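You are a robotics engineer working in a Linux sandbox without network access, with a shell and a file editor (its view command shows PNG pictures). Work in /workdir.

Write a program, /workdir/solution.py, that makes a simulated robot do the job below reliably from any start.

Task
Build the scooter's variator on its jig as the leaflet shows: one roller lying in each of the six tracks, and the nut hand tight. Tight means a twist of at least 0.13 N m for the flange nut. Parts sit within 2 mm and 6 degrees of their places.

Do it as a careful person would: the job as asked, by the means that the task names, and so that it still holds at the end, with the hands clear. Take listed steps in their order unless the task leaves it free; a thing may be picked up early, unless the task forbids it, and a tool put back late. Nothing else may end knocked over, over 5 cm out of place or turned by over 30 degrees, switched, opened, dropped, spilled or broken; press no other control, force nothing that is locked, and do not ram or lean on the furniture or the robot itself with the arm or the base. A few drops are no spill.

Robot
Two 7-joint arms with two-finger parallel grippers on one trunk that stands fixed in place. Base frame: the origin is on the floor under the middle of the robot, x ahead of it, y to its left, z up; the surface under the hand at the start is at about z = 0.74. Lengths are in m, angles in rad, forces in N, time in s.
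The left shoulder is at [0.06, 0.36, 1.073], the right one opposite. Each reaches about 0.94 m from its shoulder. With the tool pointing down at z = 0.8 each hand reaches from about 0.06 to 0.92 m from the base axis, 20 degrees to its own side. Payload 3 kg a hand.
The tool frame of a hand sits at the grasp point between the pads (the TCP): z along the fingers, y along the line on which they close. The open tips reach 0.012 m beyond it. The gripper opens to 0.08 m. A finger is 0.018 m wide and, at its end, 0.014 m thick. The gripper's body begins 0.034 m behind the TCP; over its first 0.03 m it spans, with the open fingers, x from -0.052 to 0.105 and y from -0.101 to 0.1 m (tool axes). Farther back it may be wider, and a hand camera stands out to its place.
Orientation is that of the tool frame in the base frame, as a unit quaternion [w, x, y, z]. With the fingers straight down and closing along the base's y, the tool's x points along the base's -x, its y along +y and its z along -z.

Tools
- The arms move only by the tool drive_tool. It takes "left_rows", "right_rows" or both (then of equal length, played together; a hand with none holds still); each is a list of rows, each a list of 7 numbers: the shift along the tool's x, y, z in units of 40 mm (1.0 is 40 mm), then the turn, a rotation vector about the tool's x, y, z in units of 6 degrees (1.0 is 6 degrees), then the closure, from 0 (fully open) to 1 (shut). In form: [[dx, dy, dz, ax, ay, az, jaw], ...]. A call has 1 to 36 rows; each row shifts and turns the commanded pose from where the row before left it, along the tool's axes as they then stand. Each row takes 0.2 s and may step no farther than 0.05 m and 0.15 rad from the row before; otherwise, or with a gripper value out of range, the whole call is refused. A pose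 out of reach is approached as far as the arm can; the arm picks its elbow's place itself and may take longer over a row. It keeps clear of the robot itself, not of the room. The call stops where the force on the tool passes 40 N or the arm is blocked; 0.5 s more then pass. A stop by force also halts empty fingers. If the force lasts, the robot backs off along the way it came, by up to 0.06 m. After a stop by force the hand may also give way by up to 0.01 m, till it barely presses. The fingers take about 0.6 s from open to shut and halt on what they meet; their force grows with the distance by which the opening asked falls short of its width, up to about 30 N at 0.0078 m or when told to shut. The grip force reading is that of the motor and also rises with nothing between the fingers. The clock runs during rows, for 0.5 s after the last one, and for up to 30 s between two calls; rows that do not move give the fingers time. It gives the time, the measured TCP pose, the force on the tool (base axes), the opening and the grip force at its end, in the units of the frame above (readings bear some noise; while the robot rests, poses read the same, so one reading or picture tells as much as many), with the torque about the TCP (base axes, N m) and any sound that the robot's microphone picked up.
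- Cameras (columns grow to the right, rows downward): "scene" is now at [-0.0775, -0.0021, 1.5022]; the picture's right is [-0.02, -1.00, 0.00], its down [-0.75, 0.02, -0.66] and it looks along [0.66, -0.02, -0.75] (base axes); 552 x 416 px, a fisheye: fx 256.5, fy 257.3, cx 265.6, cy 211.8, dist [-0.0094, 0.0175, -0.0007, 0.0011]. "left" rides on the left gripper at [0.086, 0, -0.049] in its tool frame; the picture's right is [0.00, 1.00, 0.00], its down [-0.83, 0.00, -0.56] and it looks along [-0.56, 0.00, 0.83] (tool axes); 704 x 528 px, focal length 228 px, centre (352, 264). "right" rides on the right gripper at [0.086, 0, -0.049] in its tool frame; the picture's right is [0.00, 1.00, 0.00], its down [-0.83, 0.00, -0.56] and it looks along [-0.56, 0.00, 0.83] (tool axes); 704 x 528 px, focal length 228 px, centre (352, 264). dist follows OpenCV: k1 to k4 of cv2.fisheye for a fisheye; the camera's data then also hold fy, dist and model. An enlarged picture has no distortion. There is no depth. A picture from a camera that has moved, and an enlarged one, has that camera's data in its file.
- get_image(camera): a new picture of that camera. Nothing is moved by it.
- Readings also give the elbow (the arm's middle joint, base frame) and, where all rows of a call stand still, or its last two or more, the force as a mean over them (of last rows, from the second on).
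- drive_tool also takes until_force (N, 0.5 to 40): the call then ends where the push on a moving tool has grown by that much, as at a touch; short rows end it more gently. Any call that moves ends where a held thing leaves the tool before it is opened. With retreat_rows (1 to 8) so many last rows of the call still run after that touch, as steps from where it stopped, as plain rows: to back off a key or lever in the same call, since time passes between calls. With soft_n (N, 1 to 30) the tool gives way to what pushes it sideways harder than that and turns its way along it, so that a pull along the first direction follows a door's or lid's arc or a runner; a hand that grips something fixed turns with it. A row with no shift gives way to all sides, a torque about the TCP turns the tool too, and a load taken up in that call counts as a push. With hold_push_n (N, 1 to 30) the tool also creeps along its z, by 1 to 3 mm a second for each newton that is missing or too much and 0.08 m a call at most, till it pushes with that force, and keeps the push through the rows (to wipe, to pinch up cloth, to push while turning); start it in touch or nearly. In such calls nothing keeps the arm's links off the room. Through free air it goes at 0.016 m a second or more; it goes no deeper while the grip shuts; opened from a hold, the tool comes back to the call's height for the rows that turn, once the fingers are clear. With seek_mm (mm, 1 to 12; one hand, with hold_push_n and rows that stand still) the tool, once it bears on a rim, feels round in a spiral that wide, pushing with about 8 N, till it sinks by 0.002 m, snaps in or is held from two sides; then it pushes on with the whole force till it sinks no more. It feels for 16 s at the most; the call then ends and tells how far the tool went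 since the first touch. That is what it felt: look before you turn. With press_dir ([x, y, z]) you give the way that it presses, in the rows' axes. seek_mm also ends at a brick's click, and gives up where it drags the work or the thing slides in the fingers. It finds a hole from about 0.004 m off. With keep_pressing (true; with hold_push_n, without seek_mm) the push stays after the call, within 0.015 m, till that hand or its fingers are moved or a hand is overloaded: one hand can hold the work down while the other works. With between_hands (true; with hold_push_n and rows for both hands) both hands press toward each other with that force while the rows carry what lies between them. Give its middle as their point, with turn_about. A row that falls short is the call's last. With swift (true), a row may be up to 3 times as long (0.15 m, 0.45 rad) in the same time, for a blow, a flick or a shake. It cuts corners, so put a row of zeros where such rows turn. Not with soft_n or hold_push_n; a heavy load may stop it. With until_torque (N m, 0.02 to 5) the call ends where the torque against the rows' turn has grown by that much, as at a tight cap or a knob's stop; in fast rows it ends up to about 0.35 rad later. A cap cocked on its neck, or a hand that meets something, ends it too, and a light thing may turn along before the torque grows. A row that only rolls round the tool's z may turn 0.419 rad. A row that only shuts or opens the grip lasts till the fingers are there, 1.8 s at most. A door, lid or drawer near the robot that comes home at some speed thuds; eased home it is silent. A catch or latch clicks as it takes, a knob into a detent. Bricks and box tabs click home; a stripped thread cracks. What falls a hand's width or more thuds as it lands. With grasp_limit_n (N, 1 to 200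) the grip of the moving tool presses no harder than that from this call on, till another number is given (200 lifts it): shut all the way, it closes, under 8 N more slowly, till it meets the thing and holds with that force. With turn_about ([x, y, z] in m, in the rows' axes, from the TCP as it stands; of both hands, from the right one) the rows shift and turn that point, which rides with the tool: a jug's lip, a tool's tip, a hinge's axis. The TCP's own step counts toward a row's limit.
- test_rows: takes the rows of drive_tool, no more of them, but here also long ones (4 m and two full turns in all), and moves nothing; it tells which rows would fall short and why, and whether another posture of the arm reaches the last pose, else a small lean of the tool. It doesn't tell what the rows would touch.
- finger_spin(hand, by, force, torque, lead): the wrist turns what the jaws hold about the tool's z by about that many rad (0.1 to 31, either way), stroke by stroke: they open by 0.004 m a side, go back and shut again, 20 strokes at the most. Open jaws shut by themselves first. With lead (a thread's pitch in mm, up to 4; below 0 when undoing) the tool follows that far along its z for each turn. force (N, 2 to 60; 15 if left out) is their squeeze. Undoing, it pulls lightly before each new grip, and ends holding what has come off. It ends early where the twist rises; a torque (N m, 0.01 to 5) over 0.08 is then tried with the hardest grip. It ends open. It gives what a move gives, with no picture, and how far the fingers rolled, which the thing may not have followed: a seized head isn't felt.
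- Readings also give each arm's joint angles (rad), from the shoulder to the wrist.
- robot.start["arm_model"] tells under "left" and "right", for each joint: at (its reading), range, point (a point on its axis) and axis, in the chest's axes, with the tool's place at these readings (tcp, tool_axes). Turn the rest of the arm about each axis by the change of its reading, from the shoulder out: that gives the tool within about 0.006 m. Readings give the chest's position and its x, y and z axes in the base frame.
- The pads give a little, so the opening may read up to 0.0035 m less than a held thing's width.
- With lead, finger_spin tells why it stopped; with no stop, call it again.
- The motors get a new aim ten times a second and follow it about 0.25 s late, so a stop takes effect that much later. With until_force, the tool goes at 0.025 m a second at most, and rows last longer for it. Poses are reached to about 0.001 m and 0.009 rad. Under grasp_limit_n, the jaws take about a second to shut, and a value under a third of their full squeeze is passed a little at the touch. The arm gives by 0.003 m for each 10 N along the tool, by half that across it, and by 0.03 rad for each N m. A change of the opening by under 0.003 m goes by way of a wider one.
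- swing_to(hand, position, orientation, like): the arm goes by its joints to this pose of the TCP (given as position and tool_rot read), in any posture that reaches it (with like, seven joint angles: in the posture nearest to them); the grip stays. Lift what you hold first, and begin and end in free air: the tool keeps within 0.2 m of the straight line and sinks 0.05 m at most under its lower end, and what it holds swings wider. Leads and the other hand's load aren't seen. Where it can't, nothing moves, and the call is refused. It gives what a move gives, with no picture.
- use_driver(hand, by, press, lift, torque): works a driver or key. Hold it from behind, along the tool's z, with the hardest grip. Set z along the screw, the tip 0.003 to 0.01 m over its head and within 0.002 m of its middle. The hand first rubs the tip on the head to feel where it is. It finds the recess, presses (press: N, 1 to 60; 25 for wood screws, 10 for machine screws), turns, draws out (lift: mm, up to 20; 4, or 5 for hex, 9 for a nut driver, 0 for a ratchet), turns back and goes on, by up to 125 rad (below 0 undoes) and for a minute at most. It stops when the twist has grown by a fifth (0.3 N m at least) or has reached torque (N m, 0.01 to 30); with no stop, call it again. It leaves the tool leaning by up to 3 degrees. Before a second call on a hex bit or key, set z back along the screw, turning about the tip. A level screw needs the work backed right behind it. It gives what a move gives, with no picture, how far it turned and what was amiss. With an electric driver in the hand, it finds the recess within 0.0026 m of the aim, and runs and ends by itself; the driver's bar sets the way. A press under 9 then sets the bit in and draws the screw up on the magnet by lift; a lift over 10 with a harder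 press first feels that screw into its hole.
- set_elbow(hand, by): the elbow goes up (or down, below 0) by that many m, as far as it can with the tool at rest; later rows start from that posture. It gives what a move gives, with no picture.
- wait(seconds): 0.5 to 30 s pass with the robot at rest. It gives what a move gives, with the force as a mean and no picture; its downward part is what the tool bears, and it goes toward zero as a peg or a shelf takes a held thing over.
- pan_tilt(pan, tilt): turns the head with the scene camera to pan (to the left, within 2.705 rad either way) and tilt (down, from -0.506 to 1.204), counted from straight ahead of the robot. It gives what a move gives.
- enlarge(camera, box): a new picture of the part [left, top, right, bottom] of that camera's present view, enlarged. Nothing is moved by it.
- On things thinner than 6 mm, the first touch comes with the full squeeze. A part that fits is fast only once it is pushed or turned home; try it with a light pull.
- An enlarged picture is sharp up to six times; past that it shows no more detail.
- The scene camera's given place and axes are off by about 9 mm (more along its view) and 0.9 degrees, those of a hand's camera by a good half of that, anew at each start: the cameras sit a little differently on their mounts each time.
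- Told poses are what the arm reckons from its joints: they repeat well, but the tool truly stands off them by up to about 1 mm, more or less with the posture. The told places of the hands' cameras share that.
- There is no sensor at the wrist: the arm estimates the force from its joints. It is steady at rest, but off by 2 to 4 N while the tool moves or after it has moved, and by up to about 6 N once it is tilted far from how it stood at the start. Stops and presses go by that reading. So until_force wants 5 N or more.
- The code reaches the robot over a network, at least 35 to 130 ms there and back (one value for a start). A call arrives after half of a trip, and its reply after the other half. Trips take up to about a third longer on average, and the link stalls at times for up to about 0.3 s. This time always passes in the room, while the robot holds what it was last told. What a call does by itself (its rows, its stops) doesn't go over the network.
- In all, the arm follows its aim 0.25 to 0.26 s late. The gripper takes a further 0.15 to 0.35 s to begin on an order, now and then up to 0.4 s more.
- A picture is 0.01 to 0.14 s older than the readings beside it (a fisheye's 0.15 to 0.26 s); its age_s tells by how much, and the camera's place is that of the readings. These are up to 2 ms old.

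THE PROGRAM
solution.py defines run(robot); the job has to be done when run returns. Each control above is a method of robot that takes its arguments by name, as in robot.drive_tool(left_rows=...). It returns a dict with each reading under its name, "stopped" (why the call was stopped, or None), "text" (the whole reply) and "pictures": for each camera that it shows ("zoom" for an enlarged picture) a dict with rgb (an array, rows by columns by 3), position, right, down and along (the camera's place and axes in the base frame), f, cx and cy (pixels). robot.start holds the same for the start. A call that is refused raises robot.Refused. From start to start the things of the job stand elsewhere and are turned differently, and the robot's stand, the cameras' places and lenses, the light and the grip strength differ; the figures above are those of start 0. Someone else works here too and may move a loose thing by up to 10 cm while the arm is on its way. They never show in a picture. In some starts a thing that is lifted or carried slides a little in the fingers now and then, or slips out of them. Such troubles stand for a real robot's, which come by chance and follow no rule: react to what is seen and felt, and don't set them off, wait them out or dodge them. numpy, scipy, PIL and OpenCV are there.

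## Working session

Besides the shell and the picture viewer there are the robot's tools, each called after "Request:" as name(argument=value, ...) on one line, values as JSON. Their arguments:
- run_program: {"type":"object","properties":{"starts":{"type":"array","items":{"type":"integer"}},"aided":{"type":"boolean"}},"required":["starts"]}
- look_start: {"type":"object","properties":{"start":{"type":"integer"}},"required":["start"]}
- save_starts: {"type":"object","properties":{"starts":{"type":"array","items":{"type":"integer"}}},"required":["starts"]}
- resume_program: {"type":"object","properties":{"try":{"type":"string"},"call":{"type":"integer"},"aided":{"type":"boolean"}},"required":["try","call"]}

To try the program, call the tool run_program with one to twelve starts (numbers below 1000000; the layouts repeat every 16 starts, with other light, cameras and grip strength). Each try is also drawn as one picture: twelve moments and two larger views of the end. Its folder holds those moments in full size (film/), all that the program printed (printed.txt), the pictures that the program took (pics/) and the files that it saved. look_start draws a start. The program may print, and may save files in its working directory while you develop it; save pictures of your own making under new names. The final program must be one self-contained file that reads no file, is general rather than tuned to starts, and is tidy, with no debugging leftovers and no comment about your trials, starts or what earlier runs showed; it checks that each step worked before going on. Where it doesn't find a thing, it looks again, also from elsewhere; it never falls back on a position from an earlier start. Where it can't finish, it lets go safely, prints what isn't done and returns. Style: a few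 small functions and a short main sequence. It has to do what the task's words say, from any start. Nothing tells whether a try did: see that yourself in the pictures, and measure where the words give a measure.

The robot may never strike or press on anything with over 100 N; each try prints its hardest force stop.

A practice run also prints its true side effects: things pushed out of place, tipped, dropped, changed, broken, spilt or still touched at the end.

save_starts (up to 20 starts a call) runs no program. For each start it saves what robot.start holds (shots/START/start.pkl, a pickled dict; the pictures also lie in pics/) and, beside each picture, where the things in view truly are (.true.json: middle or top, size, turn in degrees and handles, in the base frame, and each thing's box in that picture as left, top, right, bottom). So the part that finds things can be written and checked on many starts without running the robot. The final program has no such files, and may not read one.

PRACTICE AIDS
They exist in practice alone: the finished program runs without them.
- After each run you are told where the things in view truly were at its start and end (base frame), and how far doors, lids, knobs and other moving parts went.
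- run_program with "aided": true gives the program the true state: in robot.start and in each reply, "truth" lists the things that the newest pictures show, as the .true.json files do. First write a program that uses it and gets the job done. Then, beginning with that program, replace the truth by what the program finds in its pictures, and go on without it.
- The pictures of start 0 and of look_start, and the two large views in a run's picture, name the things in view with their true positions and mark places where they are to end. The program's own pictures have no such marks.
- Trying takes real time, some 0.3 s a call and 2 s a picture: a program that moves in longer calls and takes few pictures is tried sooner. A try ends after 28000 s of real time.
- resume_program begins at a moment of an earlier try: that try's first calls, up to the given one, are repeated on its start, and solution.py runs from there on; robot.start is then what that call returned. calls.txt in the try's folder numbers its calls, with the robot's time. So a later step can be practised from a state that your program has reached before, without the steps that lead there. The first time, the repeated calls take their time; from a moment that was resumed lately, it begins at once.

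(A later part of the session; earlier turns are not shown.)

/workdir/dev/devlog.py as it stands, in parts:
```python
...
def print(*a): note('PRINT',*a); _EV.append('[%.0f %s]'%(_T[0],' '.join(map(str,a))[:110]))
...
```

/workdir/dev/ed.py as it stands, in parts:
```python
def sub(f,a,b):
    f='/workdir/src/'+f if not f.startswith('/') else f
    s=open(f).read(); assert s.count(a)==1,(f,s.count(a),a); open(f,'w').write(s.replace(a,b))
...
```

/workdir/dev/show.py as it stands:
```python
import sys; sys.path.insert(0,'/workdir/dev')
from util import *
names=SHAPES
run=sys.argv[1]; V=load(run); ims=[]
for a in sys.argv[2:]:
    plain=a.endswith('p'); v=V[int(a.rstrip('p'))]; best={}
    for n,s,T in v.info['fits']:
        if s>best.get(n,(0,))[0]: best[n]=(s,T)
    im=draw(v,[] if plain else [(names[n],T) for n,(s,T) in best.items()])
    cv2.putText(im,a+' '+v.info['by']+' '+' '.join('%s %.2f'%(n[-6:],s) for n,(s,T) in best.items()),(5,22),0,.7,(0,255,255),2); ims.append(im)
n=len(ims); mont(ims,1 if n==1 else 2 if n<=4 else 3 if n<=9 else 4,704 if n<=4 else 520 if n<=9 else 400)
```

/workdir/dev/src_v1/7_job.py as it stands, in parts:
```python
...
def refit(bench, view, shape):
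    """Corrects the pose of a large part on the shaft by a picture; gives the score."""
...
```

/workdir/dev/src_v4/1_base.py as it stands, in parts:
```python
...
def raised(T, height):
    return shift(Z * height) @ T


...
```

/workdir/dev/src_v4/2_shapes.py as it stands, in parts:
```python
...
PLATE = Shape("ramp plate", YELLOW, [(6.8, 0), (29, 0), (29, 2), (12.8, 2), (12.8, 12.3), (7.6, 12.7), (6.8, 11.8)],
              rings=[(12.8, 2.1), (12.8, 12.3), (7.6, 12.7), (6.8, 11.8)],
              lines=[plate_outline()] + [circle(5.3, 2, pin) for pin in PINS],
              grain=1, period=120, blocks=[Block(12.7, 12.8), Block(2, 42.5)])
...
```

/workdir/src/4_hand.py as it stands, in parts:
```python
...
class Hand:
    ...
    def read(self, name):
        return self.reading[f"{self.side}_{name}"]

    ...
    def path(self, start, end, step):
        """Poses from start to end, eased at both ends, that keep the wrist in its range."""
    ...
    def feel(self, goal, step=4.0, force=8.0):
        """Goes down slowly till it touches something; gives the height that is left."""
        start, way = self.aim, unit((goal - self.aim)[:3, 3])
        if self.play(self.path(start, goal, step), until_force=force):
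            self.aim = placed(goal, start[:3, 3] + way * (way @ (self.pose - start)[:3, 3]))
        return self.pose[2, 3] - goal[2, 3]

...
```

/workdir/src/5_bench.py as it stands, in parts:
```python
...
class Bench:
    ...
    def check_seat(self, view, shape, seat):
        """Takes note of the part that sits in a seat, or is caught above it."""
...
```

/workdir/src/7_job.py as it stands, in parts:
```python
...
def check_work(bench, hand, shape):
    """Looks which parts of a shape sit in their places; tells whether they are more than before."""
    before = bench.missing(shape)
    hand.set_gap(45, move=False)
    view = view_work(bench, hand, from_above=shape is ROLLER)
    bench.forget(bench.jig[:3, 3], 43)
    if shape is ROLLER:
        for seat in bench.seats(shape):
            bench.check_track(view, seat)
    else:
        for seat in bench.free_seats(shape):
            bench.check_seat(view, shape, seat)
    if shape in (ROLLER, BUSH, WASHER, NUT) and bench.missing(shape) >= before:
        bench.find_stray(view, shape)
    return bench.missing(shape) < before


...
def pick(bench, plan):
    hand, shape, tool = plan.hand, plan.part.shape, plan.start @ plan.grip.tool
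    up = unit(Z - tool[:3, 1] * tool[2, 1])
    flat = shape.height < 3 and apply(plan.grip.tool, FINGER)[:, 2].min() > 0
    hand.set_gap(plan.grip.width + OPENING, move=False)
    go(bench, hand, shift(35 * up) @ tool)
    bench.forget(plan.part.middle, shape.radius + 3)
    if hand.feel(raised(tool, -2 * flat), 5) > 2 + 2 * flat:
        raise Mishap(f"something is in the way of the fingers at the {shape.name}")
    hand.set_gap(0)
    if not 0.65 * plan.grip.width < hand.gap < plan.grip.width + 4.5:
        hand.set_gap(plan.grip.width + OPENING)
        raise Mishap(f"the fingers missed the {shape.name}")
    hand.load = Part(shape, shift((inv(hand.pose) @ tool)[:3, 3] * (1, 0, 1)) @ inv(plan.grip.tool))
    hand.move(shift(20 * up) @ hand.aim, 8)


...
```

```bash
cd /workdir && grep -n "CHECK ramp" runs/028_start98/log.txt; awk '/CHECK ramp/{f=1} f' runs/028_start98/log.txt | grep -v "^.*look [0-9]" | cut -c1-210 | head -150
```

```text
520: 481.9 c252  CHECK ramp plate True missing 0 [([0.2, -0.0, 82.8], 1.0)] strays []
 481.9 c252  CHECK ramp plate True missing 0 [([0.2, -0.0, 82.8], 1.0)] strays []
 481.9 c252  bring cpu 1.30
 481.9 c252  CHOOSE cpu 1.35 ('right', np.float64(1.3), array([ 696.21, -288.47,  759.54]), False)
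 491.3 c253      l travel<park<inspect 23 [ 400.2  480.1 1000.2] err [0.17 0.08 0.18] 0.1 gap 45.3 F [ 0.6 -0.8  0.1] Mz -0.04 st 0.70 q -40 -27 55 1 m-20  
 495.1 c254      r travel<inspect<fetch 15 [ 695.4 -287.5  830.6] err [-0.77  0.98 -0.92] 0.1 gap 22.3 F [ 1.  -0.5 -0.6] Mz -0.08 st 0.00 q 2 -1 38 52 m51  
 495.1 c255  inspect guide bush 0.76 [ 695.87 -288.1   752.66] ax[-0.  0.  1.] yaw 0.1 moved [-0.34  0.37  0.62]
 495.1 c255  PICK guide bush right cost 1.26 w 15.50 lean 0 tip -0 -> lean 0 tip 0 goal [734.19 -48.99 814.13] ax[ 0. -0.  1.] yaw 10.2 held [ 0.  0. 12.] gz 81.6
 497.2 c256      r travel<pick<pick 4 [ 695.4 -288.   807.2] err [-0.48  0.08  0.06] 0.2 gap 22.3 F [1.6 0.2 0.9] Mz 0.10 st 0.00 q 1 -1 36 52 m51  
 499.4 c257      r feel<pick<pick 8 [ 695. -288.  772.] err [-0.87  0.09 -0.14] 0.2 gap 22.3 F [ 0.9 -0.7  0.8] Mz -0.08 st 0.00 q 1 -1 33 52 m51  
 500.5 c258      r set_gap<pick<pick 1 [ 695.1 -288.   772. ] err [-0.77  0.09 -0.14] 0.3 gap 14.9 F [ 0.4 -1.2 -0.1] Mz -0.03 st 0.00 q 1 -1 34 52 m51  
 501.9 c259      r move<pick<pick 4 [ 695.6 -287.7  792. ] err [-0.27  0.39 -0.14] 0.4 gap 14.9 F [ 0.6 -0.5 -0.9] Mz 0.12 st 0.00 q 1 -1 36 52 m51  
 505.5 c260      r travel<carry<plug_bush 15 [733.7 -49.  850.5] err [ 0.1   0.12 -0.46] 0.3 gap 14.9 F [0.8 0.  1.1] Mz 0.02 st 0.00 q 12 -12 55 21 m15  
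 505.5 c261    fit regard 82 guide bush 0.68 [734.31 -48.77 831.44] ax[-0. -0.  1.] yaw 9.8
 505.5 c261    held True [-0.58  0.08 11.58] change [ 0.03  0.08 -0.28] [-0.02 -0.09  0.14]
 506.7 c262      r move<lower<plug_bush 2 [733.8 -49.2 850.7] err [ 0.14 -0.01 -0.12] 0.3 gap 14.9 F [ 1.4 -0.1  0.8] Mz 0.05 st 0.00 q 12 -12 55 20 m14  
 507.9 c263      r feel<lower<plug_bush 3 [734.1 -48.7 840.5] err [0.44 0.49 0.31] 0.3 gap 14.9 F [0.5 0.3 1.3] Mz 0.02 st 0.00 q 12 -12 54 20 m14  
 507.9 c263  LOWERED [0. 0. 0.]
 508.8 c264      r move<lower<plug_bush 2 [732.  -58.1 840.1] err [ 0.25  0.07 -0.09] 0.3 gap 14.9 F [0.7 1.  0.2] Mz -0.04 st 0.00 q 12 -12 53 20 m14  
 510.0 c265      r feel<lower<plug_bush 3 [732.3 -57.9 839.7] err [0.55 0.27 8.51] 0.2 gap 14.9 F [1.4 0.5 0.4] Mz -0.01 st 0.00 q 12 -12 53 20 m14 STOP stopped in row 3 (right hand): the force on the tool chan
 527.1 c266      r press<lower<plug_bush 2 [735.5 -64.9 837.8] err [ 3.68 -6.75 -1.9 ] 1.5 gap 14.9 F [ 4.7 -1.2  9.3] Mz -0.04 st 0.00 q 11 -12 54 21 m15  
 528.1 c267      r move<lower<plug_bush 2 [732.8 -63.9 837.7] err [-2.7  1.  -4.1] 0.4 gap 14.6 F [ 2.  -0.1  3.6] Mz 0.05 st 0.00 q 11 -12 54 21 m15  
 529.0 c268      r move<lower<plug_bush 2 [734.9 -64.7 840.4] err [-0.6  0.2 -1.4] 0.5 gap 14.6 F [ 0.4 -0.4 -1.1] Mz -0.06 st 0.00 q 11 -11 54 20 m15  
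 529.0 c269    fit regard 83 guide bush 0.68 [737.34 -64.38 821.74] ax[-0.12 -0.01  0.99] yaw 9.0
 529.0 c269    held True [-1.6   0.07 11.23] change [-1.02 -0.01 -0.35] [-0.09 -6.78  0.03]
 530.3 c270      r move<lower<plug_bush 3 [732.7 -57.4 841.1] err [-0.33  0.5  -0.28] 0.2 gap 14.6 F [ 1.3 -1.6  0.5] Mz -0.12 st 0.27 q 12 -9 65 17 m12  
 531.5 c271      r feel<lower<plug_bush 3 [733.2 -57.4 840.2] err [0.17 0.5  9.25] 0.2 gap 14.6 F [ 1.3 -0.2  0.7] Mz -0.06 st 0.28 q 12 -9 65 17 m12 STOP stopped in row 3 (right hand): the force on the tool ch
 548.6 c272      r press<lower<plug_bush 2 [730.8 -59.8 838.5] err [-2.14 -2.03 -1.7 ] 2.1 gap 14.9 F [-1.8 -7.2 10.6] Mz -0.13 st 0.23 q 11 -10 65 19 m15  
 549.6 c273      r move<lower<plug_bush 2 [730.7 -59.2 839.1] err [-0.1  0.6 -3.4] 0.7 gap 14.9 F [ 1.3 -3.8  3.6] Mz -0.12 st 0.27 q 11 -9 65 19 m15  
 549.6 c274    fit regard 84 guide bush 0.71 [731.   -59.5  820.27] ax[-0.01  0.02  1.  ] yaw 9.1
 549.6 c274    held True [-1.64  0.06 11.23] change [-0.03 -0.01  0.  ] [ 0.15 -0.35 -0.1 ]
 550.7 c275      r move<lower<plug_bush 2 [730.8 -58.6 839.8] err [-0.3  -0.33 -1.68] 0.5 gap 14.9 F [ 0.1 -4.6  4.6] Mz -0.30 st 0.24 q 12 -9 65 17 m12  
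 551.8 c276      r feel<lower<plug_bush 3 [731.4 -57.9 840.4] err [0.3  0.37 9.44] 0.3 gap 14.6 F [ 1.6 -2.6  0.8] Mz -0.20 st 0.26 q 12 -9 65 17 m12 STOP stopped in row 3 (right hand): the force on the tool ch
 568.8 c277      r press<lower<plug_bush 2 [731.2 -60.  838.5] err [ 0.18 -1.64 -1.89] 2.1 gap 14.6 F [5.2 4.1 5.8] Mz 0.00 st 0.24 q 11 -8 65 19 m14  
 569.7 c278      r move<lower<plug_bush 2 [730.3 -62.3 838.9] err [-0.9 -2.3 -3.6] 0.5 gap 14.6 F [2.2 1.8 0.1] Mz 0.04 st 0.21 q 11 -8 64 19 m14  
 570.7 c279      r move<lower<plug_bush 2 [730.4 -59.8 842.1] err [-0.8  0.2 -0.4] 0.5 gap 14.6 F [ 0.9 -0.6 -2. ] Mz -0.12 st 0.23 q 11 -7 65 19 m15  
 570.7 c280    fit regard 85 guide bush 0.67 [730.5  -59.58 823.32] ax[ 0.   -0.01  1.  ] yaw 7.7
 570.7 c280    held True [-1.58  0.05 11.19] change [ 0.06 -0.   -0.05] [ 0.05  0.01 -0.12]
 571.7 c281      r move<lower<plug_bush 2 [731.9 -57.3 842.4] err [-0.06 -0.2   0.02] 0.2 gap 14.6 F [ 0.9 -1.5 -1.6] Mz 0.01 st 0.28 q 11 -8 66 17 m13  
 573.0 c282      r feel<lower<plug_bush 3 [732.1 -57.3 840.2] err [ 0.14 -0.2   9.3 ] 0.3 gap 14.6 F [ 0.2 -0.9 -0.3] Mz -0.03 st 0.29 q 11 -8 66 17 m13 STOP stopped in row 3 (right hand): the force on the tool
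 590.1 c283      r press<lower<plug_bush 2 [732.2 -58.4 838.5] err [ 0.26 -1.25 -1.7 ] 1.4 gap 14.6 F [-2.7 -2.2  9.1] Mz -0.07 st 0.28 q 11 -8 65 18 m14  
 591.1 c284      r move<lower<plug_bush 2 [732.  -58.3 838.4] err [-0.2  0.1 -4.1] 0.9 gap 14.6 F [ 0.7 -0.7  2.7] Mz -0.16 st 0.28 q 10 -7 65 19 m15  
 592.0 c285      r move<lower<plug_bush 2 [731.9 -58.6 840.5] err [-0.3 -0.2 -2. ] 0.4 gap 14.6 F [ 1.  -1.7 -2. ] Mz -0.03 st 0.27 q 11 -7 65 18 m14  
 592.0 c286    fit regard 86 guide bush 0.71 [732.01 -58.4  821.7 ] ax[ 0.   -0.01  1.  ] yaw 8.9
 592.0 c286    held True [-1.6   0.04 11.2 ] change [-0.02 -0.01  0.02] [ 0.01 -0.02 -0.1 ]
 593.1 c287      r move<lower<plug_bush 2 [732.4 -59.6 840.6] err [ 0.1  -0.54 -1.3 ] 0.5 gap 14.6 F [ 0.  -1.4 -2.1] Mz 0.09 st 0.28 q 11 -8 65 17 m13  
 594.3 c288      r feel<lower<plug_bush 3 [732.4 -59.3 840.3] err [ 0.1  -0.24  9.38] 0.1 gap 14.6 F [ 0.8 -0.9 -1.2] Mz 0.09 st 0.27 q 11 -8 65 17 m13 STOP stopped in row 3 (right hand): the force on the tool 
 611.5 c289      r press<lower<plug_bush 2 [734.8 -63.  837.9] err [ 2.47 -3.8  -2.4 ] 1.7 gap 14.6 F [-2.7 -2.5 10.4] Mz -0.01 st 0.33 q 10 -8 67 18 m14  
 612.4 c290      r move<lower<plug_bush 2 [734.3 -62.6 837.9] err [-0.5  0.4 -4. ] 0.2 gap 14.6 F [ 1.6 -1.4  2.1] Mz -0.05 st 0.32 q 10 -8 67 18 m15  
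 613.4 c291      r move<lower<plug_bush 2 [734.2 -62.8 840.8] err [-0.6  0.2 -1.1] 0.3 gap 14.6 F [ 1.8 -0.6 -1. ] Mz -0.05 st 0.32 q 10 -8 67 18 m14  
 613.4 c292    fit regard 87 guide bush 0.73 [734.23 -63.   822.04] ax[0.01 0.01 1.  ] yaw 9.0
 613.4 c292    held True [-1.56  0.04 11.18] change [ 0.03 -0.01 -0.03] [ 0.01  0.   -0.05]
 613.4 c292  PRINT Setback: the guide bush does not go down.
 616.1 c293      r travel<carry<set_down 10 [625.1 -89.3 785. ] err [0.24 0.61 0.67] 0.5 gap 14.6 F [ 1.9 -1.2 -0.2] Mz -0.07 st 0.00 q 12 -13 44 4 m-4  
 616.1 c294    fit regard 88 guide bush 0.68 [625.51 -88.99 766.05] ax[-0.01 -0.    1.  ] yaw 29.9
 616.1 c294    held True [-1.77  0.06 11.35] change [-0.21  0.02  0.17] [ 0.1  -0.01  0.06]
 618.2 c295      r feel<set_down<put_away 7 [625.  -90.3 759.4] err [ 0.28 -0.26  0.88] 0.3 gap 14.6 F [ 0.7 -0.4  0.8] Mz -0.06 st 0.00 q 12 -14 41 4 m-4  
 619.3 c296      r set_gap<let_go<set_down 1 [624.9 -90.  759.5] err [0.18 0.04 0.98] 0.1 gap 21.7 F [ 1.3 -0.6 -0.6] Mz 0.04 st 0.00 q 12 -13 41 4 m-4  
 620.7 c297      r let_go<set_down<put_away 4 [625.2 -90.3 803.8] err [ 0.48 -0.26  0.28] 0.2 gap 21.7 F [ 1.4 -0.3 -1.4] Mz -0.03 st 0.00 q 13 -12 45 3 m-4  
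 623.4 c298      r travel<scan<recover 11 [ 674.  -291.9  957.6] err [0.36 0.08 0.62] 0.2 gap 80.0 F [ 1.5 -1.7 -0.9] Mz -0.21 st 0.00 q 6 -2 65 8 m6  
 623.4 c299    fit find_board 89 board 0.87 [ 690.01 -334.2   739.51] ax[ 0. -0.  1.] yaw 0.1
 623.4 c301  scan -228.98 cpu 0.76 []
 627.5 c302      r travel<view_work<check_work 11 [765.5 -59.6 884.2] err [-0.59  0.59  0.22] 0.3 gap 45.0 F [ 0.8 -1.4 -0.2] Mz 0.05 st 0.36 q 11 -10 63 4 m-0  
 627.5 c303    fit refit 92 ramp plate 0.73 [765.28 -59.42 816.53] ax[ 0. -0.  1.] yaw 92.8
 627.5 c303    fit refit 92 sliding sheave 0.85 [765.77 -59.   789.36] ax[-0. -0.  1.] yaw 90.7
 627.5 c303    fit check_seat 92 guide bush 0.12 [765.84 -27.24 814.17] ax[0. 0. 1.] yaw 91.0
 627.5 c303    fit check_seat 92 guide bush 0.09 [736.35 -75.12 814.07] ax[-0.  0.  1.] yaw 90.8
 627.5 c303    fit check_seat 92 guide bush 0.12 [795.59 -73.7  834.18] ax[ 0. -0.  1.] yaw 90.7
 627.5 c303    fit find_stray 92 guide bush 0.21 [755.34 -95.59 833.92] ax[-0.02  0.03 -1.  ] yaw 135.6
 627.5 c303    fit find_stray 92 guide bush 0.26 [726.47 -36.8  826.66] ax[ 0.78 -0.62 -0.01] yaw -155.7
 627.5 c303    fit find_stray 92 guide bush 0.94 [766.06 -59.07 833.78] ax[-0.01 -0.01 -1.  ] yaw -40.9
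 627.5 c303    fit find_stray 92 guide bush 0.45 [787.39 -42.71 821.88] ax[0.59 0.42 0.69] yaw 39.2
 627.5 c303  CHECK guide bush False missing 3 [] strays []
 627.5 c303  bring cpu 1.13
 627.5 c303  CHOOSE cpu 1.68 ('right', np.float64(1.4), array([625.12, -89.7 , 747.5 ]), False)
 635.1 c304      r travel<inspect<fetch 7 [623.9 -91.1 819.6] err [ 0.51 -0.4   0.12] 0.4 gap 22.0 F [ 1.6 -0.3 -0.6] Mz 0.23 st 0.00 q 12 -12 36 3 m-5  
 635.1 c305  inspect guide bush 0.77 [625.34 -89.16 740.87] ax[-0. -0.  1.] yaw 1.0 moved [0.22 0.54 0.87]
 635.1 c305  PICK guide bush right cost 1.62 w 15.50 lean 0 tip -0 -> lean 0 tip -0 goal [737.38 -75.88 814.12] ax[-0. -0.  1.] yaw 30.7 held [-4.5  0.  12. ] gz 81.6
 637.3 c306      r travel<pick<pick 4 [622.  -91.9 795.6] err [ 0.52 -0.39  0.26] 0.3 gap 22.0 F [ 1.6 -0.5 -0.7] Mz 0.05 st 0.00 q 12 -13 34 3 m-6  
 639.5 c307      r feel<pick<pick 8 [621.6 -91.7 759.8] err [ 0.13 -0.2  -0.54] 0.2 gap 22.0 F [ 0.6 -0.9  1.1] Mz 0.02 st 0.00 q 12 -15 31 4 m-6  
 640.6 c308      r set_gap<pick<pick 1 [621.7 -92.1 760.1] err [ 0.23 -0.6  -0.24] 0.3 gap 14.6 F [ 0.4 -0.4  0.9] Mz 0.01 st 0.00 q 12 -15 31 5 m-5  
 642.0 c309      r move<pick<pick 4 [621.1 -91.7 779.5] err [-0.38 -0.19 -0.84] 0.3 gap 14.6 F [ 0.6 -1.  -1.4] Mz 0.15 st 0.00 q 12 -14 33 4 m-5  
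 644.7 c310      r travel<carry<plug_bush 11 [733.4 -78.6 851.3] err [ 0.01 -0.35  0.45] 0.0 gap 14.6 F [1.7 0.5 0. ] Mz 0.01 st 0.00 q 13 -12 53 -2 m-8  
 644.7 c311    fit regard 94 guide bush 0.74 [737.18 -76.26 831.74] ax[ 0. -0.  1.] yaw 30.7
 644.7 c311    held True [-4.41  0.06 12.09] change [0.2  0.06 0.33] [-0.06  0.12 -0.04]
 645.8 c312      r move<lower<plug_bush 2 [734.1 -78.6 851. ] err [ 0.54 -0.4   0.01] 0.1 gap 14.6 F [1.9 1.  0.3] Mz 0.06 st 0.00 q 13 -12 53 -2 m-8  
 647.0 c313      r feel<lower<plug_bush 3 [734.3 -78.1 840.9] err [0.74 0.1  0.23] 0.0 gap 14.6 F [ 1.1 -0.3  1.5] Mz 0.20 st 0.00 q 13 -12 52 -2 m-8  
 647.0 c313  LOWERED [0. 0. 0.]
 648.0 c314      r move<lower<plug_bush 2 [733.8 -79.3 840.6] err [ 0.07  0.32 -0.07] 0.2 gap 14.6 F [0.1 1.5 2. ] Mz 0.08 st 0.00 q 13 -12 52 -2 m-8  
 649.2 c315      r feel<lower<plug_bush 3 [734.3 -79.8 840.1] err [ 0.57 -0.18  8.43] 0.1 gap 13.9 F [ 0.9 -0.1  1.4] Mz -0.09 st 0.00 q 12 -12 52 -2 m-8 STOP stopped in row 3 (right hand): the force on the too
 657.2 c316      r press<lower<plug_bush 2 [732.4 -81.7 834.8] err [-1.35 -2.17 -5.3 ] 1.8 gap 13.9 F [2.8 1.3 1.6] Mz -0.01 st 0.00 q 12 -12 48 -2 m-9 STOP stopped in row 2 (right hand): it sank and bears agai
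 658.2 c317      r move<lower<plug_bush 2 [732.4 -81.8 837.4] err [ 0.  -0.1 -1.4] 0.0 gap 13.9 F [ 2.2  1.1 -1.4] Mz 0.16 st 0.00 q 12 -12 48 -2 m-9  
 658.2 c318    fit regard 95 guide bush 0.73 [736.74 -79.12 819.3 ] ax[-0.04 -0.03  1.  ] yaw 31.0
 658.2 c318    held True [-4.35  0.06 10.79] change [ 0.06  0.01 -1.29] [-0.02 -0.86 -0.09]
 659.3 c319      r move<lower<plug_bush 2 [734.5 -79.7 838.1] err [-0.28 -0.71 -0.28] 0.3 gap 13.9 F [ 0.4 -0.7 -0.6] Mz -0.07 st 0.00 q 12 -12 53 -2 m-8  
 660.4 c320      r feel<lower<plug_bush 2 [734.3 -79.  837.2] err [-0.48 -0.01  6.75] 0.3 gap 13.9 F [ 1.3 -0.2  0.4] Mz -0.12 st 0.00 q 12 -12 53 -2 m-8 STOP stopped in row 2 (right hand): the force on the too
 664.8 c321      r press<lower<plug_bush 2 [733.1 -80.4 830.6] err [-1.61 -1.22 -6.6 ] 1.2 gap 13.9 F [ 0.1 -0.3  1.6] Mz 0.08 st 0.00 q 12 -12 51 -2 m-8 STOP stopped in row 2 (right hand): it sank and bears ag
 664.8 c321  LOWERED [0.86 0.51 0.  ]
 666.1 c322      r set_gap<let_go<plug_bush 1 [732.9 -80.5 829.8] err [-0.2 -0.1 -0.8] 0.0 gap 21.1 F [ 0.1 -0.3  0.9] Mz 0.02 st 0.00 q 12 -12 50 -2 m-8  
 667.5 c323      r let_go<plug_bush<build_in 4 [732.8 -80.5 874.7] err [-0.3 -0.1 -0.9] 0.0 gap 21.1 F [ 1.8 -0.5 -0.7] Mz -0.01 st 0.00 q 13 -11 54 -3 m-9  
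 669.2 c324      r travel<view_work<check_work 4 [766.1 -59.7 883.4] err [ 0.01  0.49 -0.58] 0.3 gap 45.0 F [-0.1 -0.3 -1.3] Mz 0.12 st 0.38 q 11 -10 63 4 m-0  
 669.2 c325    fit refit 96 ramp plate 0.70 [765.45 -59.01 816.56] ax[-0. -0.  1.] yaw 94.2
 669.2 c325    fit refit 96 sliding sheave 0.81 [764.83 -59.34 789.42] ax[-0. -0.  1.] yaw 93.4
 669.2 c325    fit check_seat 96 guide bush 0.12 [761.48 -27.27 814.12] ax[0. 0. 1.] yaw 93.6
 669.2 c325    fit check_seat 96 guide bush 0.71 [736.98 -77.77 814.91] ax[-0. -0.  1.] yaw 93.6
 669.2 c325    fit check_seat 96 guide bush 0.12 [793.13 -73.38 837.09] ax[-0. -0.  1.] yaw 93.4
 669.2 c325  CHECK guide bush True missing 2 [([-28.1, -18.3, 82.4], 1.0)] strays []
 669.2 c325  bring cpu 1.18
 669.2 c325  CHOOSE cpu 0.72 ('right', np.float64(2.4), array([ 544.18, -394.6 ,  747.61]), False)
 675.7 c326      r travel<inspect<fetch 15 [ 555.2 -391.5  817.4] err [-0.27  0.15 -1.18] 0.2 gap 22.0 F [ 1.2 -0.2 -0.9] Mz 0.15 st 0.00 q 4 -7 37 -12 m-14  
 675.7 c327  inspect guide bush 0.69 [ 543.99 -394.73  740.81] ax[-0. -0.  1.] yaw -0.3 moved [-0.19 -0.15  0.69]
 675.7 c327  PICK guide bush right cost 2.35 w 15.50 lean 10 tip 10 -> lean 10 tip 10 goal [794.26 -74.14 814.29] ax[-0. -0.  1.] yaw 168.4 held [-0.78  0.   11.93] gz 81.8
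 677.7 c328      r travel<pick<pick 4 [ 545.4 -394.   794.6] err [ 0.14  0.48 -0.57] 0.2 gap 22.0 F [ 0.5 -2.   0.3] Mz 0.01 st 0.00 q 4 -8 34 -12 m-14  
 679.7 c329      r feel<pick<pick 7 [ 544.7 -394.1  760.2] err [-0.55  0.33  0.03] 0.2 gap 22.0 F [ 0.4 -2.   0.1] Mz 0.08 st 0.01 q 3 -9 30 -11 m-13  
 680.8 c330      r set_gap<pick<pick 1 [ 544.7 -394.2  760.1] err [-0.55  0.23 -0.07] 0.2 gap 14.9 F [ 0.4 -1.8  0. ] Mz 0.10 st 0.01 q 3 -9 30 -11 m-13  
 682.2 c331      r move<pick<pick 4 [ 545.1 -393.9  780. ] err [-0.15  0.56 -0.17] 0.3 gap 14.9 F [ 0.9  0.  -2.9] Mz -0.04 st 0.00 q 3 -9 33 -11 m-13  
 689.6 c332      r travel<carry<plug_bush 34 [793.1 -74.7 851.2] err [-0.28 -0.7   0.12] 0.1 gap 14.9 F [1.8 0.3 1.1] Mz 0.07 st 0.18 q 28 -36 53 -129 m-142  
 689.6 c333    fit regard 98 guide bush 0.66 [794.3  -74.75 831.6 ] ax[-0.01 -0.01  1.  ] yaw 168.2
 689.6 c333    held True [-1.02 -0.07 12.13] change [ 0.22 -0.07  0.35] [0.58 0.32 0.12]
 690.8 c334      r move<lower<plug_bush 2 [793.2 -74.6 851.4] err [ 0.01 -0.7   0.28] 0.2 gap 14.9 F [1.1 0.3 1.3] Mz 0.04 st 0.23 q 28 -36 54 -129 m-141  
 691.9 c335      r feel<lower<plug_bush 3 [793.5 -73.9 841.3] err [0.31 0.   0.4 ] 0.2 gap 14.9 F [1.6 1.2 1.5] Mz 0.06 st 0.24 q 27 -37 53 -129 m-141  
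 691.9 c335  LOWERED [0. 0. 0.]
 692.9 c336      r move<lower<plug_bush 2 [794.3 -73.5 841.4] err [ 0.21 -0.36  0.5 ] 0.2 gap 14.9 F [0.7 1.  0.2] Mz 0.06 st 0.26 q 27 -37 54 -129 m-141  
 694.0 c337      r feel<lower<plug_bush 3 [794.2 -72.8 833.6] err [0.11 0.34 1.7 ] 0.2 gap 14.9 F [0.7 1.  3.7] Mz 0.04 st 0.27 q 27 -37 53 -129 m-141  
 694.0 c337  LOWERED [0. 0. 0.]
 695.2 c338      r set_gap<let_go<plug_bush 1 [793.8 -73.  832.5] err [-0.29  0.14  0.6 ] 0.4 gap 22.0 F [1.2 0.6 1.6] Mz 0.22 st 0.26 q 27 -37 53 -129 m-141  
 696.5 c339      r let_go<plug_bush<build_in 4 [794.3 -72.8 877.5] err [0.21 0.34 0.6 ] 0.4 gap 22.0 F [ 1.8 -0.3 -1.7] Mz -0.02 st 0.24 q 28 -35 56 -130 m-142  
 703.3 c340      r travel<view_work<check_work 28 [766.2 -59.7 884.2] err [0.11 0.49 0.22] 0.3 gap 45.0 F [ 2.6 -0.1 -1. ] Mz 0.02 st 0.35 q 11 -10 62 4 m-0  
 703.3 c341    fit refit 99 ramp plate 0.67 [765.1  -59.42 816.71] ax[-0.  0.  1.] yaw 93.2
 703.3 c341    fit refit 99 sliding sheave 0.79 [765.02 -59.2  789.5 ] ax[-0. -0.  1.] yaw 95.0
 703.3 c341    fit check_seat 99 guide bush 0.14 [760.96 -27.7  814.37] ax[0.   0.01 1.  ] yaw 95.1
 703.3 c341    fit check_seat 99 guide bush 0.73 [793.32 -73.86 815.62] ax[-0.  0.  1.] yaw 95.3
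 703.3 c341  CHECK guide bush True missing 1 [([-27.4, -18.9, 82.5], 1.0), ([28.2, -14.4, 83.1], 1.0)] strays []
 703.3 c341  bring cpu 1.28
 703.3 c341  CHOOSE cpu 0.32 ('right', np.float64(3.1), array([ 739.79, -184.32,  747.68]), False)
 709.2 c342      r travel<inspect<fetch 14 [ 739.4 -180.   819.5] err [-0.25 -0.23 -0.15] 0.2 gap 22.9 F [ 1.2  0.8 -0.2] Mz -0.04 st 0.00 q 20 -21 47 -63 m-74  
 709.2 c343  inspect guide bush 0.74 [ 739.93 -185.07  740.84] ax[ 0. -0.  1.] yaw -0.5 moved [ 0.14 -0.78  0.67]
 709.2 c343  PICK guide bush right cost 3.24 w 15.50 lean 0 tip -0 -> lean 0 tip 0 goal [762.05 -26.36 814.33] ax[-0. -0.  1.] yaw 140.0 held [ 4.5  0.  12. ] gz 81.8
 711.2 c344      r travel<pick<pick 4 [ 739.5 -180.2  795.1] err [-0.48  0.44 -0.24] 0.3 gap 22.9 F [ 1.5 -0.9  0. ] Mz 0.14 st 0.00 q 20 -21 46 -63 m-75  
 713.2 c345      r feel<pick<pick 7 [ 739.8 -180.6  760.2] err [-0.17  0.04 -0.14] 0.3 gap 22.9 F [ 0.7 -0.4  0.6] Mz 0.05 st 0.00 q 19 -22 43 -63 m-75  
 714.4 c346      r set_gap<pick<pick 1 [ 739.8 -180.6  760.2] err [-0.17  0.04 -0.14] 0.3 gap 14.9 F [ 0.5 -0.6  0.2] Mz 0.05 st 0.00 q 19 -22 43 -63 m-75  
 715.7 c347      r move<pick<pick 4 [ 740.1 -180.7  780.6] err [ 0.12 -0.06  0.26] 0.3 gap 14.9 F [ 1.4  1.3 -1.2] Mz -0.05 st 0.00 q 19 -21 45 -63 m-75  
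 719.3 c348      r travel<carry<plug_bush 15 [758.4 -22.9 851.2] err [-0.11  0.57  0.03] 0.1 gap 14.9 F [-0.2 -0.2  0. ] Mz 0.16 st 0.50 q 28 -28 64 -103 m-114  
 719.3 c349    fit regard 101 guide bush 0.67 [762.13 -25.94 831.36] ax[-0.01 -0.    1.  ] yaw 140.0
 719.3 c349    held True [ 4.79  0.04 12.35] change [0.26 0.04 0.49] [ 0.12  0.37 -0.03]
 720.4 c350      r move<lower<plug_bush 2 [758.5 -22.7 851.2] err [0.09 0.6  0.02] 0.3 gap 14.9 F [-0.4  0.2 -0.5] Mz 0.07 st 0.54 q 28 -28 65 -104 m-114  
 721.5 c351      r feel<lower<plug_bush 3 [758.8 -23.3 841. ] err [ 0.39  0.   -0.18] 0.3 gap 14.9 F [1.2 0.5 0.8] Mz 0.40 st 0.54 q 28 -28 64 -104 m-114  
 721.5 c351  LOWERED [0. 0. 0.]
 722.5 c352      r move<lower<plug_bush 2 [759.5 -23.1 841. ] err [-0.14  0.32 -0.18] 0.3 gap 14.9 F [ 0.5 -0.4  0.8] Mz 0.30 st 0.56 q 28 -28 64 -104 m-114  
 723.6 c353      r feel<lower<plug_bush 3 [760.3 -23.4 835.9] err [0.66 0.02 3.72] 0.1 gap 14.9 F [-1.6 -1.7  6.7] Mz 0.10 st 0.56 q 28 -28 64 -104 m-114  
 730.9 c354      r press<lower<plug_bush 2 [757.4 -24.7 835.7] err [-2.24 -1.28  3.52] 0.9 gap 14.9 F [1.5 0.8 2.5] Mz 0.04 st 0.44 q 28 -28 61 -103 m-115 STOP stopped in row 2 (right hand): it sank and bears a
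```

```bash
cd /workdir && export OMP_NUM_THREADS=1 && sed -n 505,520p runs/028_start98/log.txt | cut -c1-200; python3 dev/show.py 028_start98 80p 81 82p 83p 84p 87p 92 94p 95p
```

```text
 462.7 c243      l set_gap<pick<pick 1 [711.2 142.7 780.8] err [0.49 0.05 0.07] 0.2 gap 24.5 F [0.  0.2 2.1] Mz -0.02 st 0.05 q -19 5 67 -41 m-32  
 464.1 c244      l move<pick<pick 4 [711.1 143.  800.7] err [ 0.15  0.22 -0.03] 0.3 gap 24.5 F [-0.6  1.  -1.9] Mz -0.22 st 0.01 q -19 4 68 -41 m-32  
 469.6 c245      l travel<carry<slide_on_shaft 25 [764.6 -59.1 866.4] err [0.38 0.4  0.08] 0.3 gap 24.5 F [ 0.9  0.4 -1.5] Mz 0.00 st 0.35 q 0 -17 42 -135 m-135  
 469.6 c246    look 79 left regard [765.41 -59.12 855.42] 43.70
 469.6 c246    fit regard 79 ramp plate 0.68 [765.07 -59.15 849.44] ax[0. 0. 1.] yaw -178.4
 469.6 c246    held True [-3.08  0.06 10.14] change [-0.17  0.06 -0.45] [-0.24  0.02  0.47]
 470.7 c247      l move<lower<slide_on_shaft 2 [764.5 -59.3 866.2] err [-0.04  0.14 -0.15] 0.4 gap 24.5 F [ 0.7  1.  -1.4] Mz -0.02 st 0.35 q 0 -17 42 -135 m-135  
 472.9 c248      l feel<lower<slide_on_shaft 8 [764.7 -59.7 835.2] err [ 0.16 -0.26  0.24] 0.2 gap 24.2 F [-2.   0.3  0.3] Mz 0.11 st 0.41 q 0 -17 40 -134 m-133  
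 472.9 c248  LOWERED [0. 0. 0.]
 474.0 c249      l set_gap<let_go<slide_on_shaft 1 [765.1 -59.4 834.9] err [ 0.56  0.04 -0.06] 0.1 gap 31.3 F [ 0.6 -0.2 -0.5] Mz 0.00 st 0.41 q 0 -17 40 -133 m-133  
 475.4 c250      l let_go<slide_on_shaft<build_in 4 [765.5 -59.3 880. ] err [0.96 0.14 0.04] 0.1 gap 31.3 F [ 1.  -0.2 -1.7] Mz -0.06 st 0.35 q 0 -17 43 -134 m-135  
 481.9 c251      l travel<view_work<check_work 28 [732.3 -37.9 904.6] err [0.76 0.76 0.29] 0.2 gap 45.3 F [ 0.6 -0.1  0. ] Mz -0.23 st 0.63 q -16 14 68 -6 m-0  
 481.9 c252    look 80 left view_work [765.07 -59.49 812.  ] 52
 481.9 c252    fit refit 80 sliding sheave 0.49 [765.22 -60.12 789.29] ax[ 0. -0.  1.] yaw 40.2
 481.9 c252    fit check_seat 80 ramp plate 0.70 [765.23 -59.5  816.47] ax[ 0. -0.  1.] yaw 57.3
 481.9 c252  CHECK ramp plate True missing 0 [([0.2, -0.0, 82.8], 1.0)] strays []
```

View /tmp/m.png

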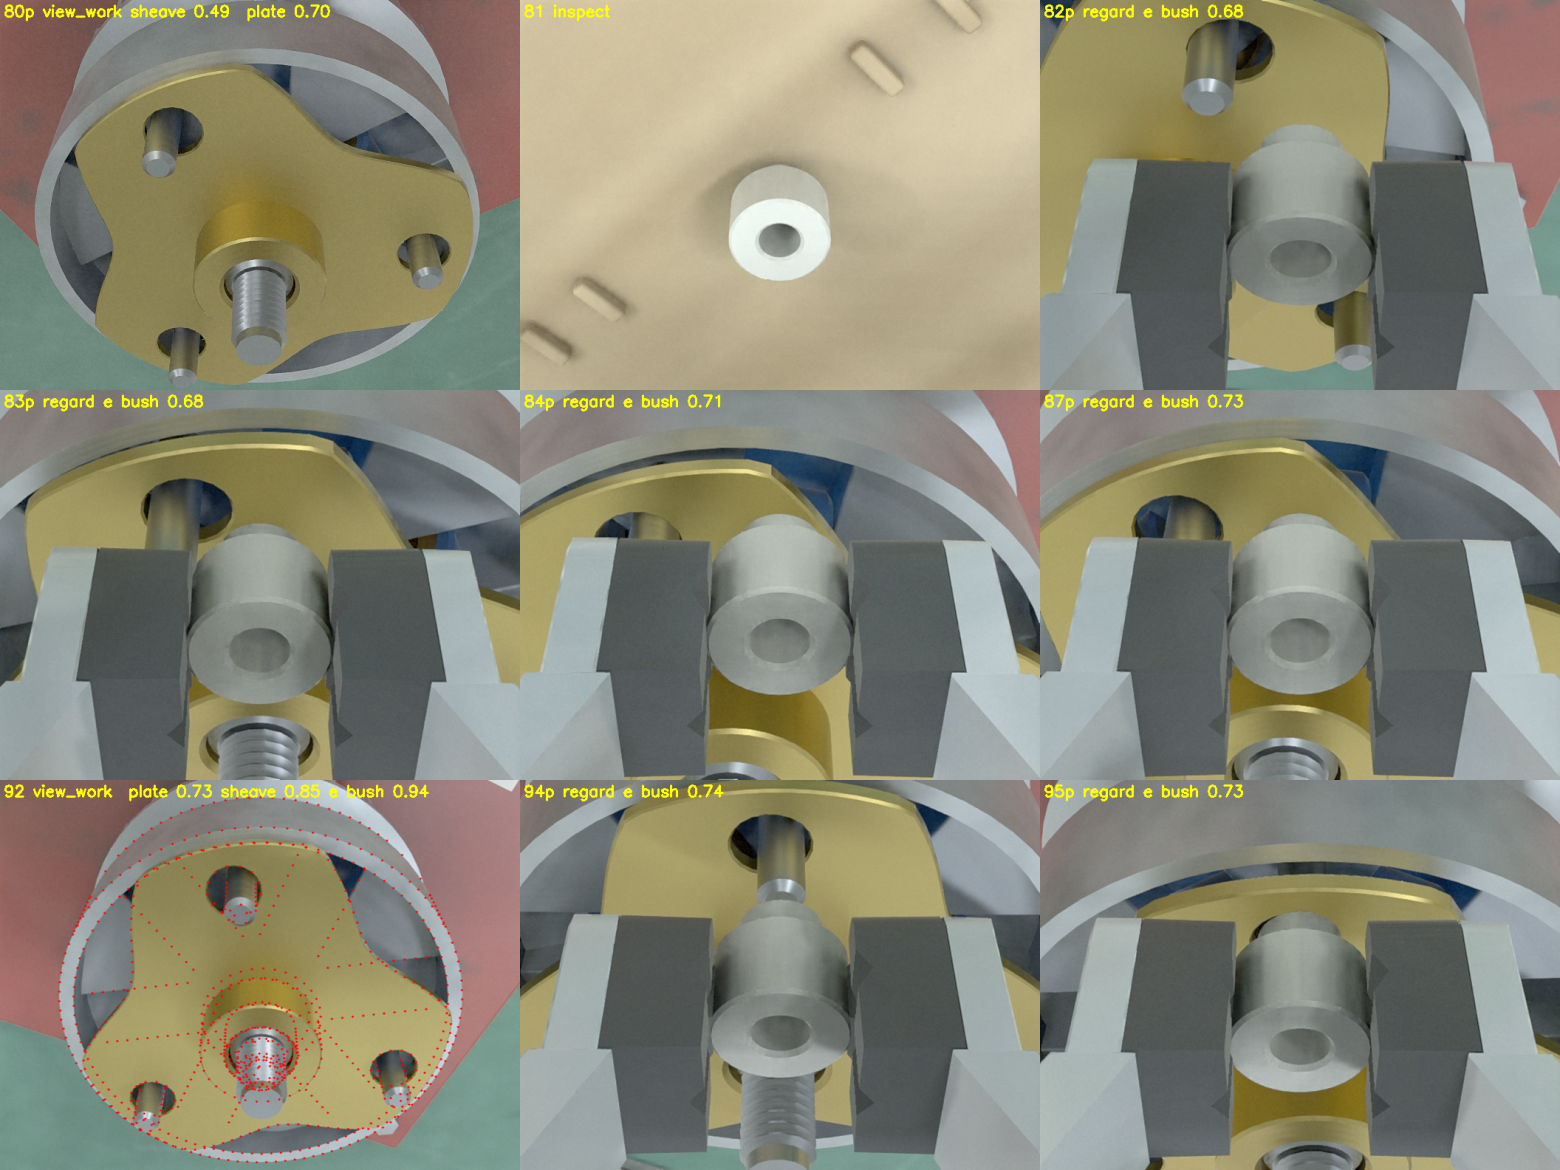

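```bash
cd /workdir && python3 - <<'E'
import sys; sys.path.insert(0,'dev')
print(open('dev/ed.py').read())
E
```

```text
def sub(f,a,b):
    f='/workdir/src/'+f if not f.startswith('/') else f
    s=open(f).read(); assert s.count(a)==1,(f,s.count(a),a); open(f,'w').write(s.replace(a,b))
def cut(f,a,b,new):
    f='/workdir/src/'+f if not f.startswith('/') else f
    s=open(f).read(); i=s.index(a); j=s.index(b,i) if b else len(s); open(f,'w').write(s[:i]+new+s[j:])
```

```bash
cd /workdir && python3 - <<'E'
import sys; sys.path.insert(0,'dev')
from ed import *
sub('7_job.py','''            bench.check_seat(view, shape, seat)
    if shape in''','''            bench.check_seat(view, shape, seat)
    if shape is PLATE:
        bench.refit(view)
    if shape in''')
sub('7_job.py','''    if hand.feel(raised(tool, -2 * flat), 5) > 2 + 2 * flat:''','''    if hand.feel(raised(tool, -2 * flat), 5) > 2.5 + 2 * flat:''')
E
bash dev/mk.sh; cp -r src dev/src_v5
```

```text
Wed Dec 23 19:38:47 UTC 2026
```

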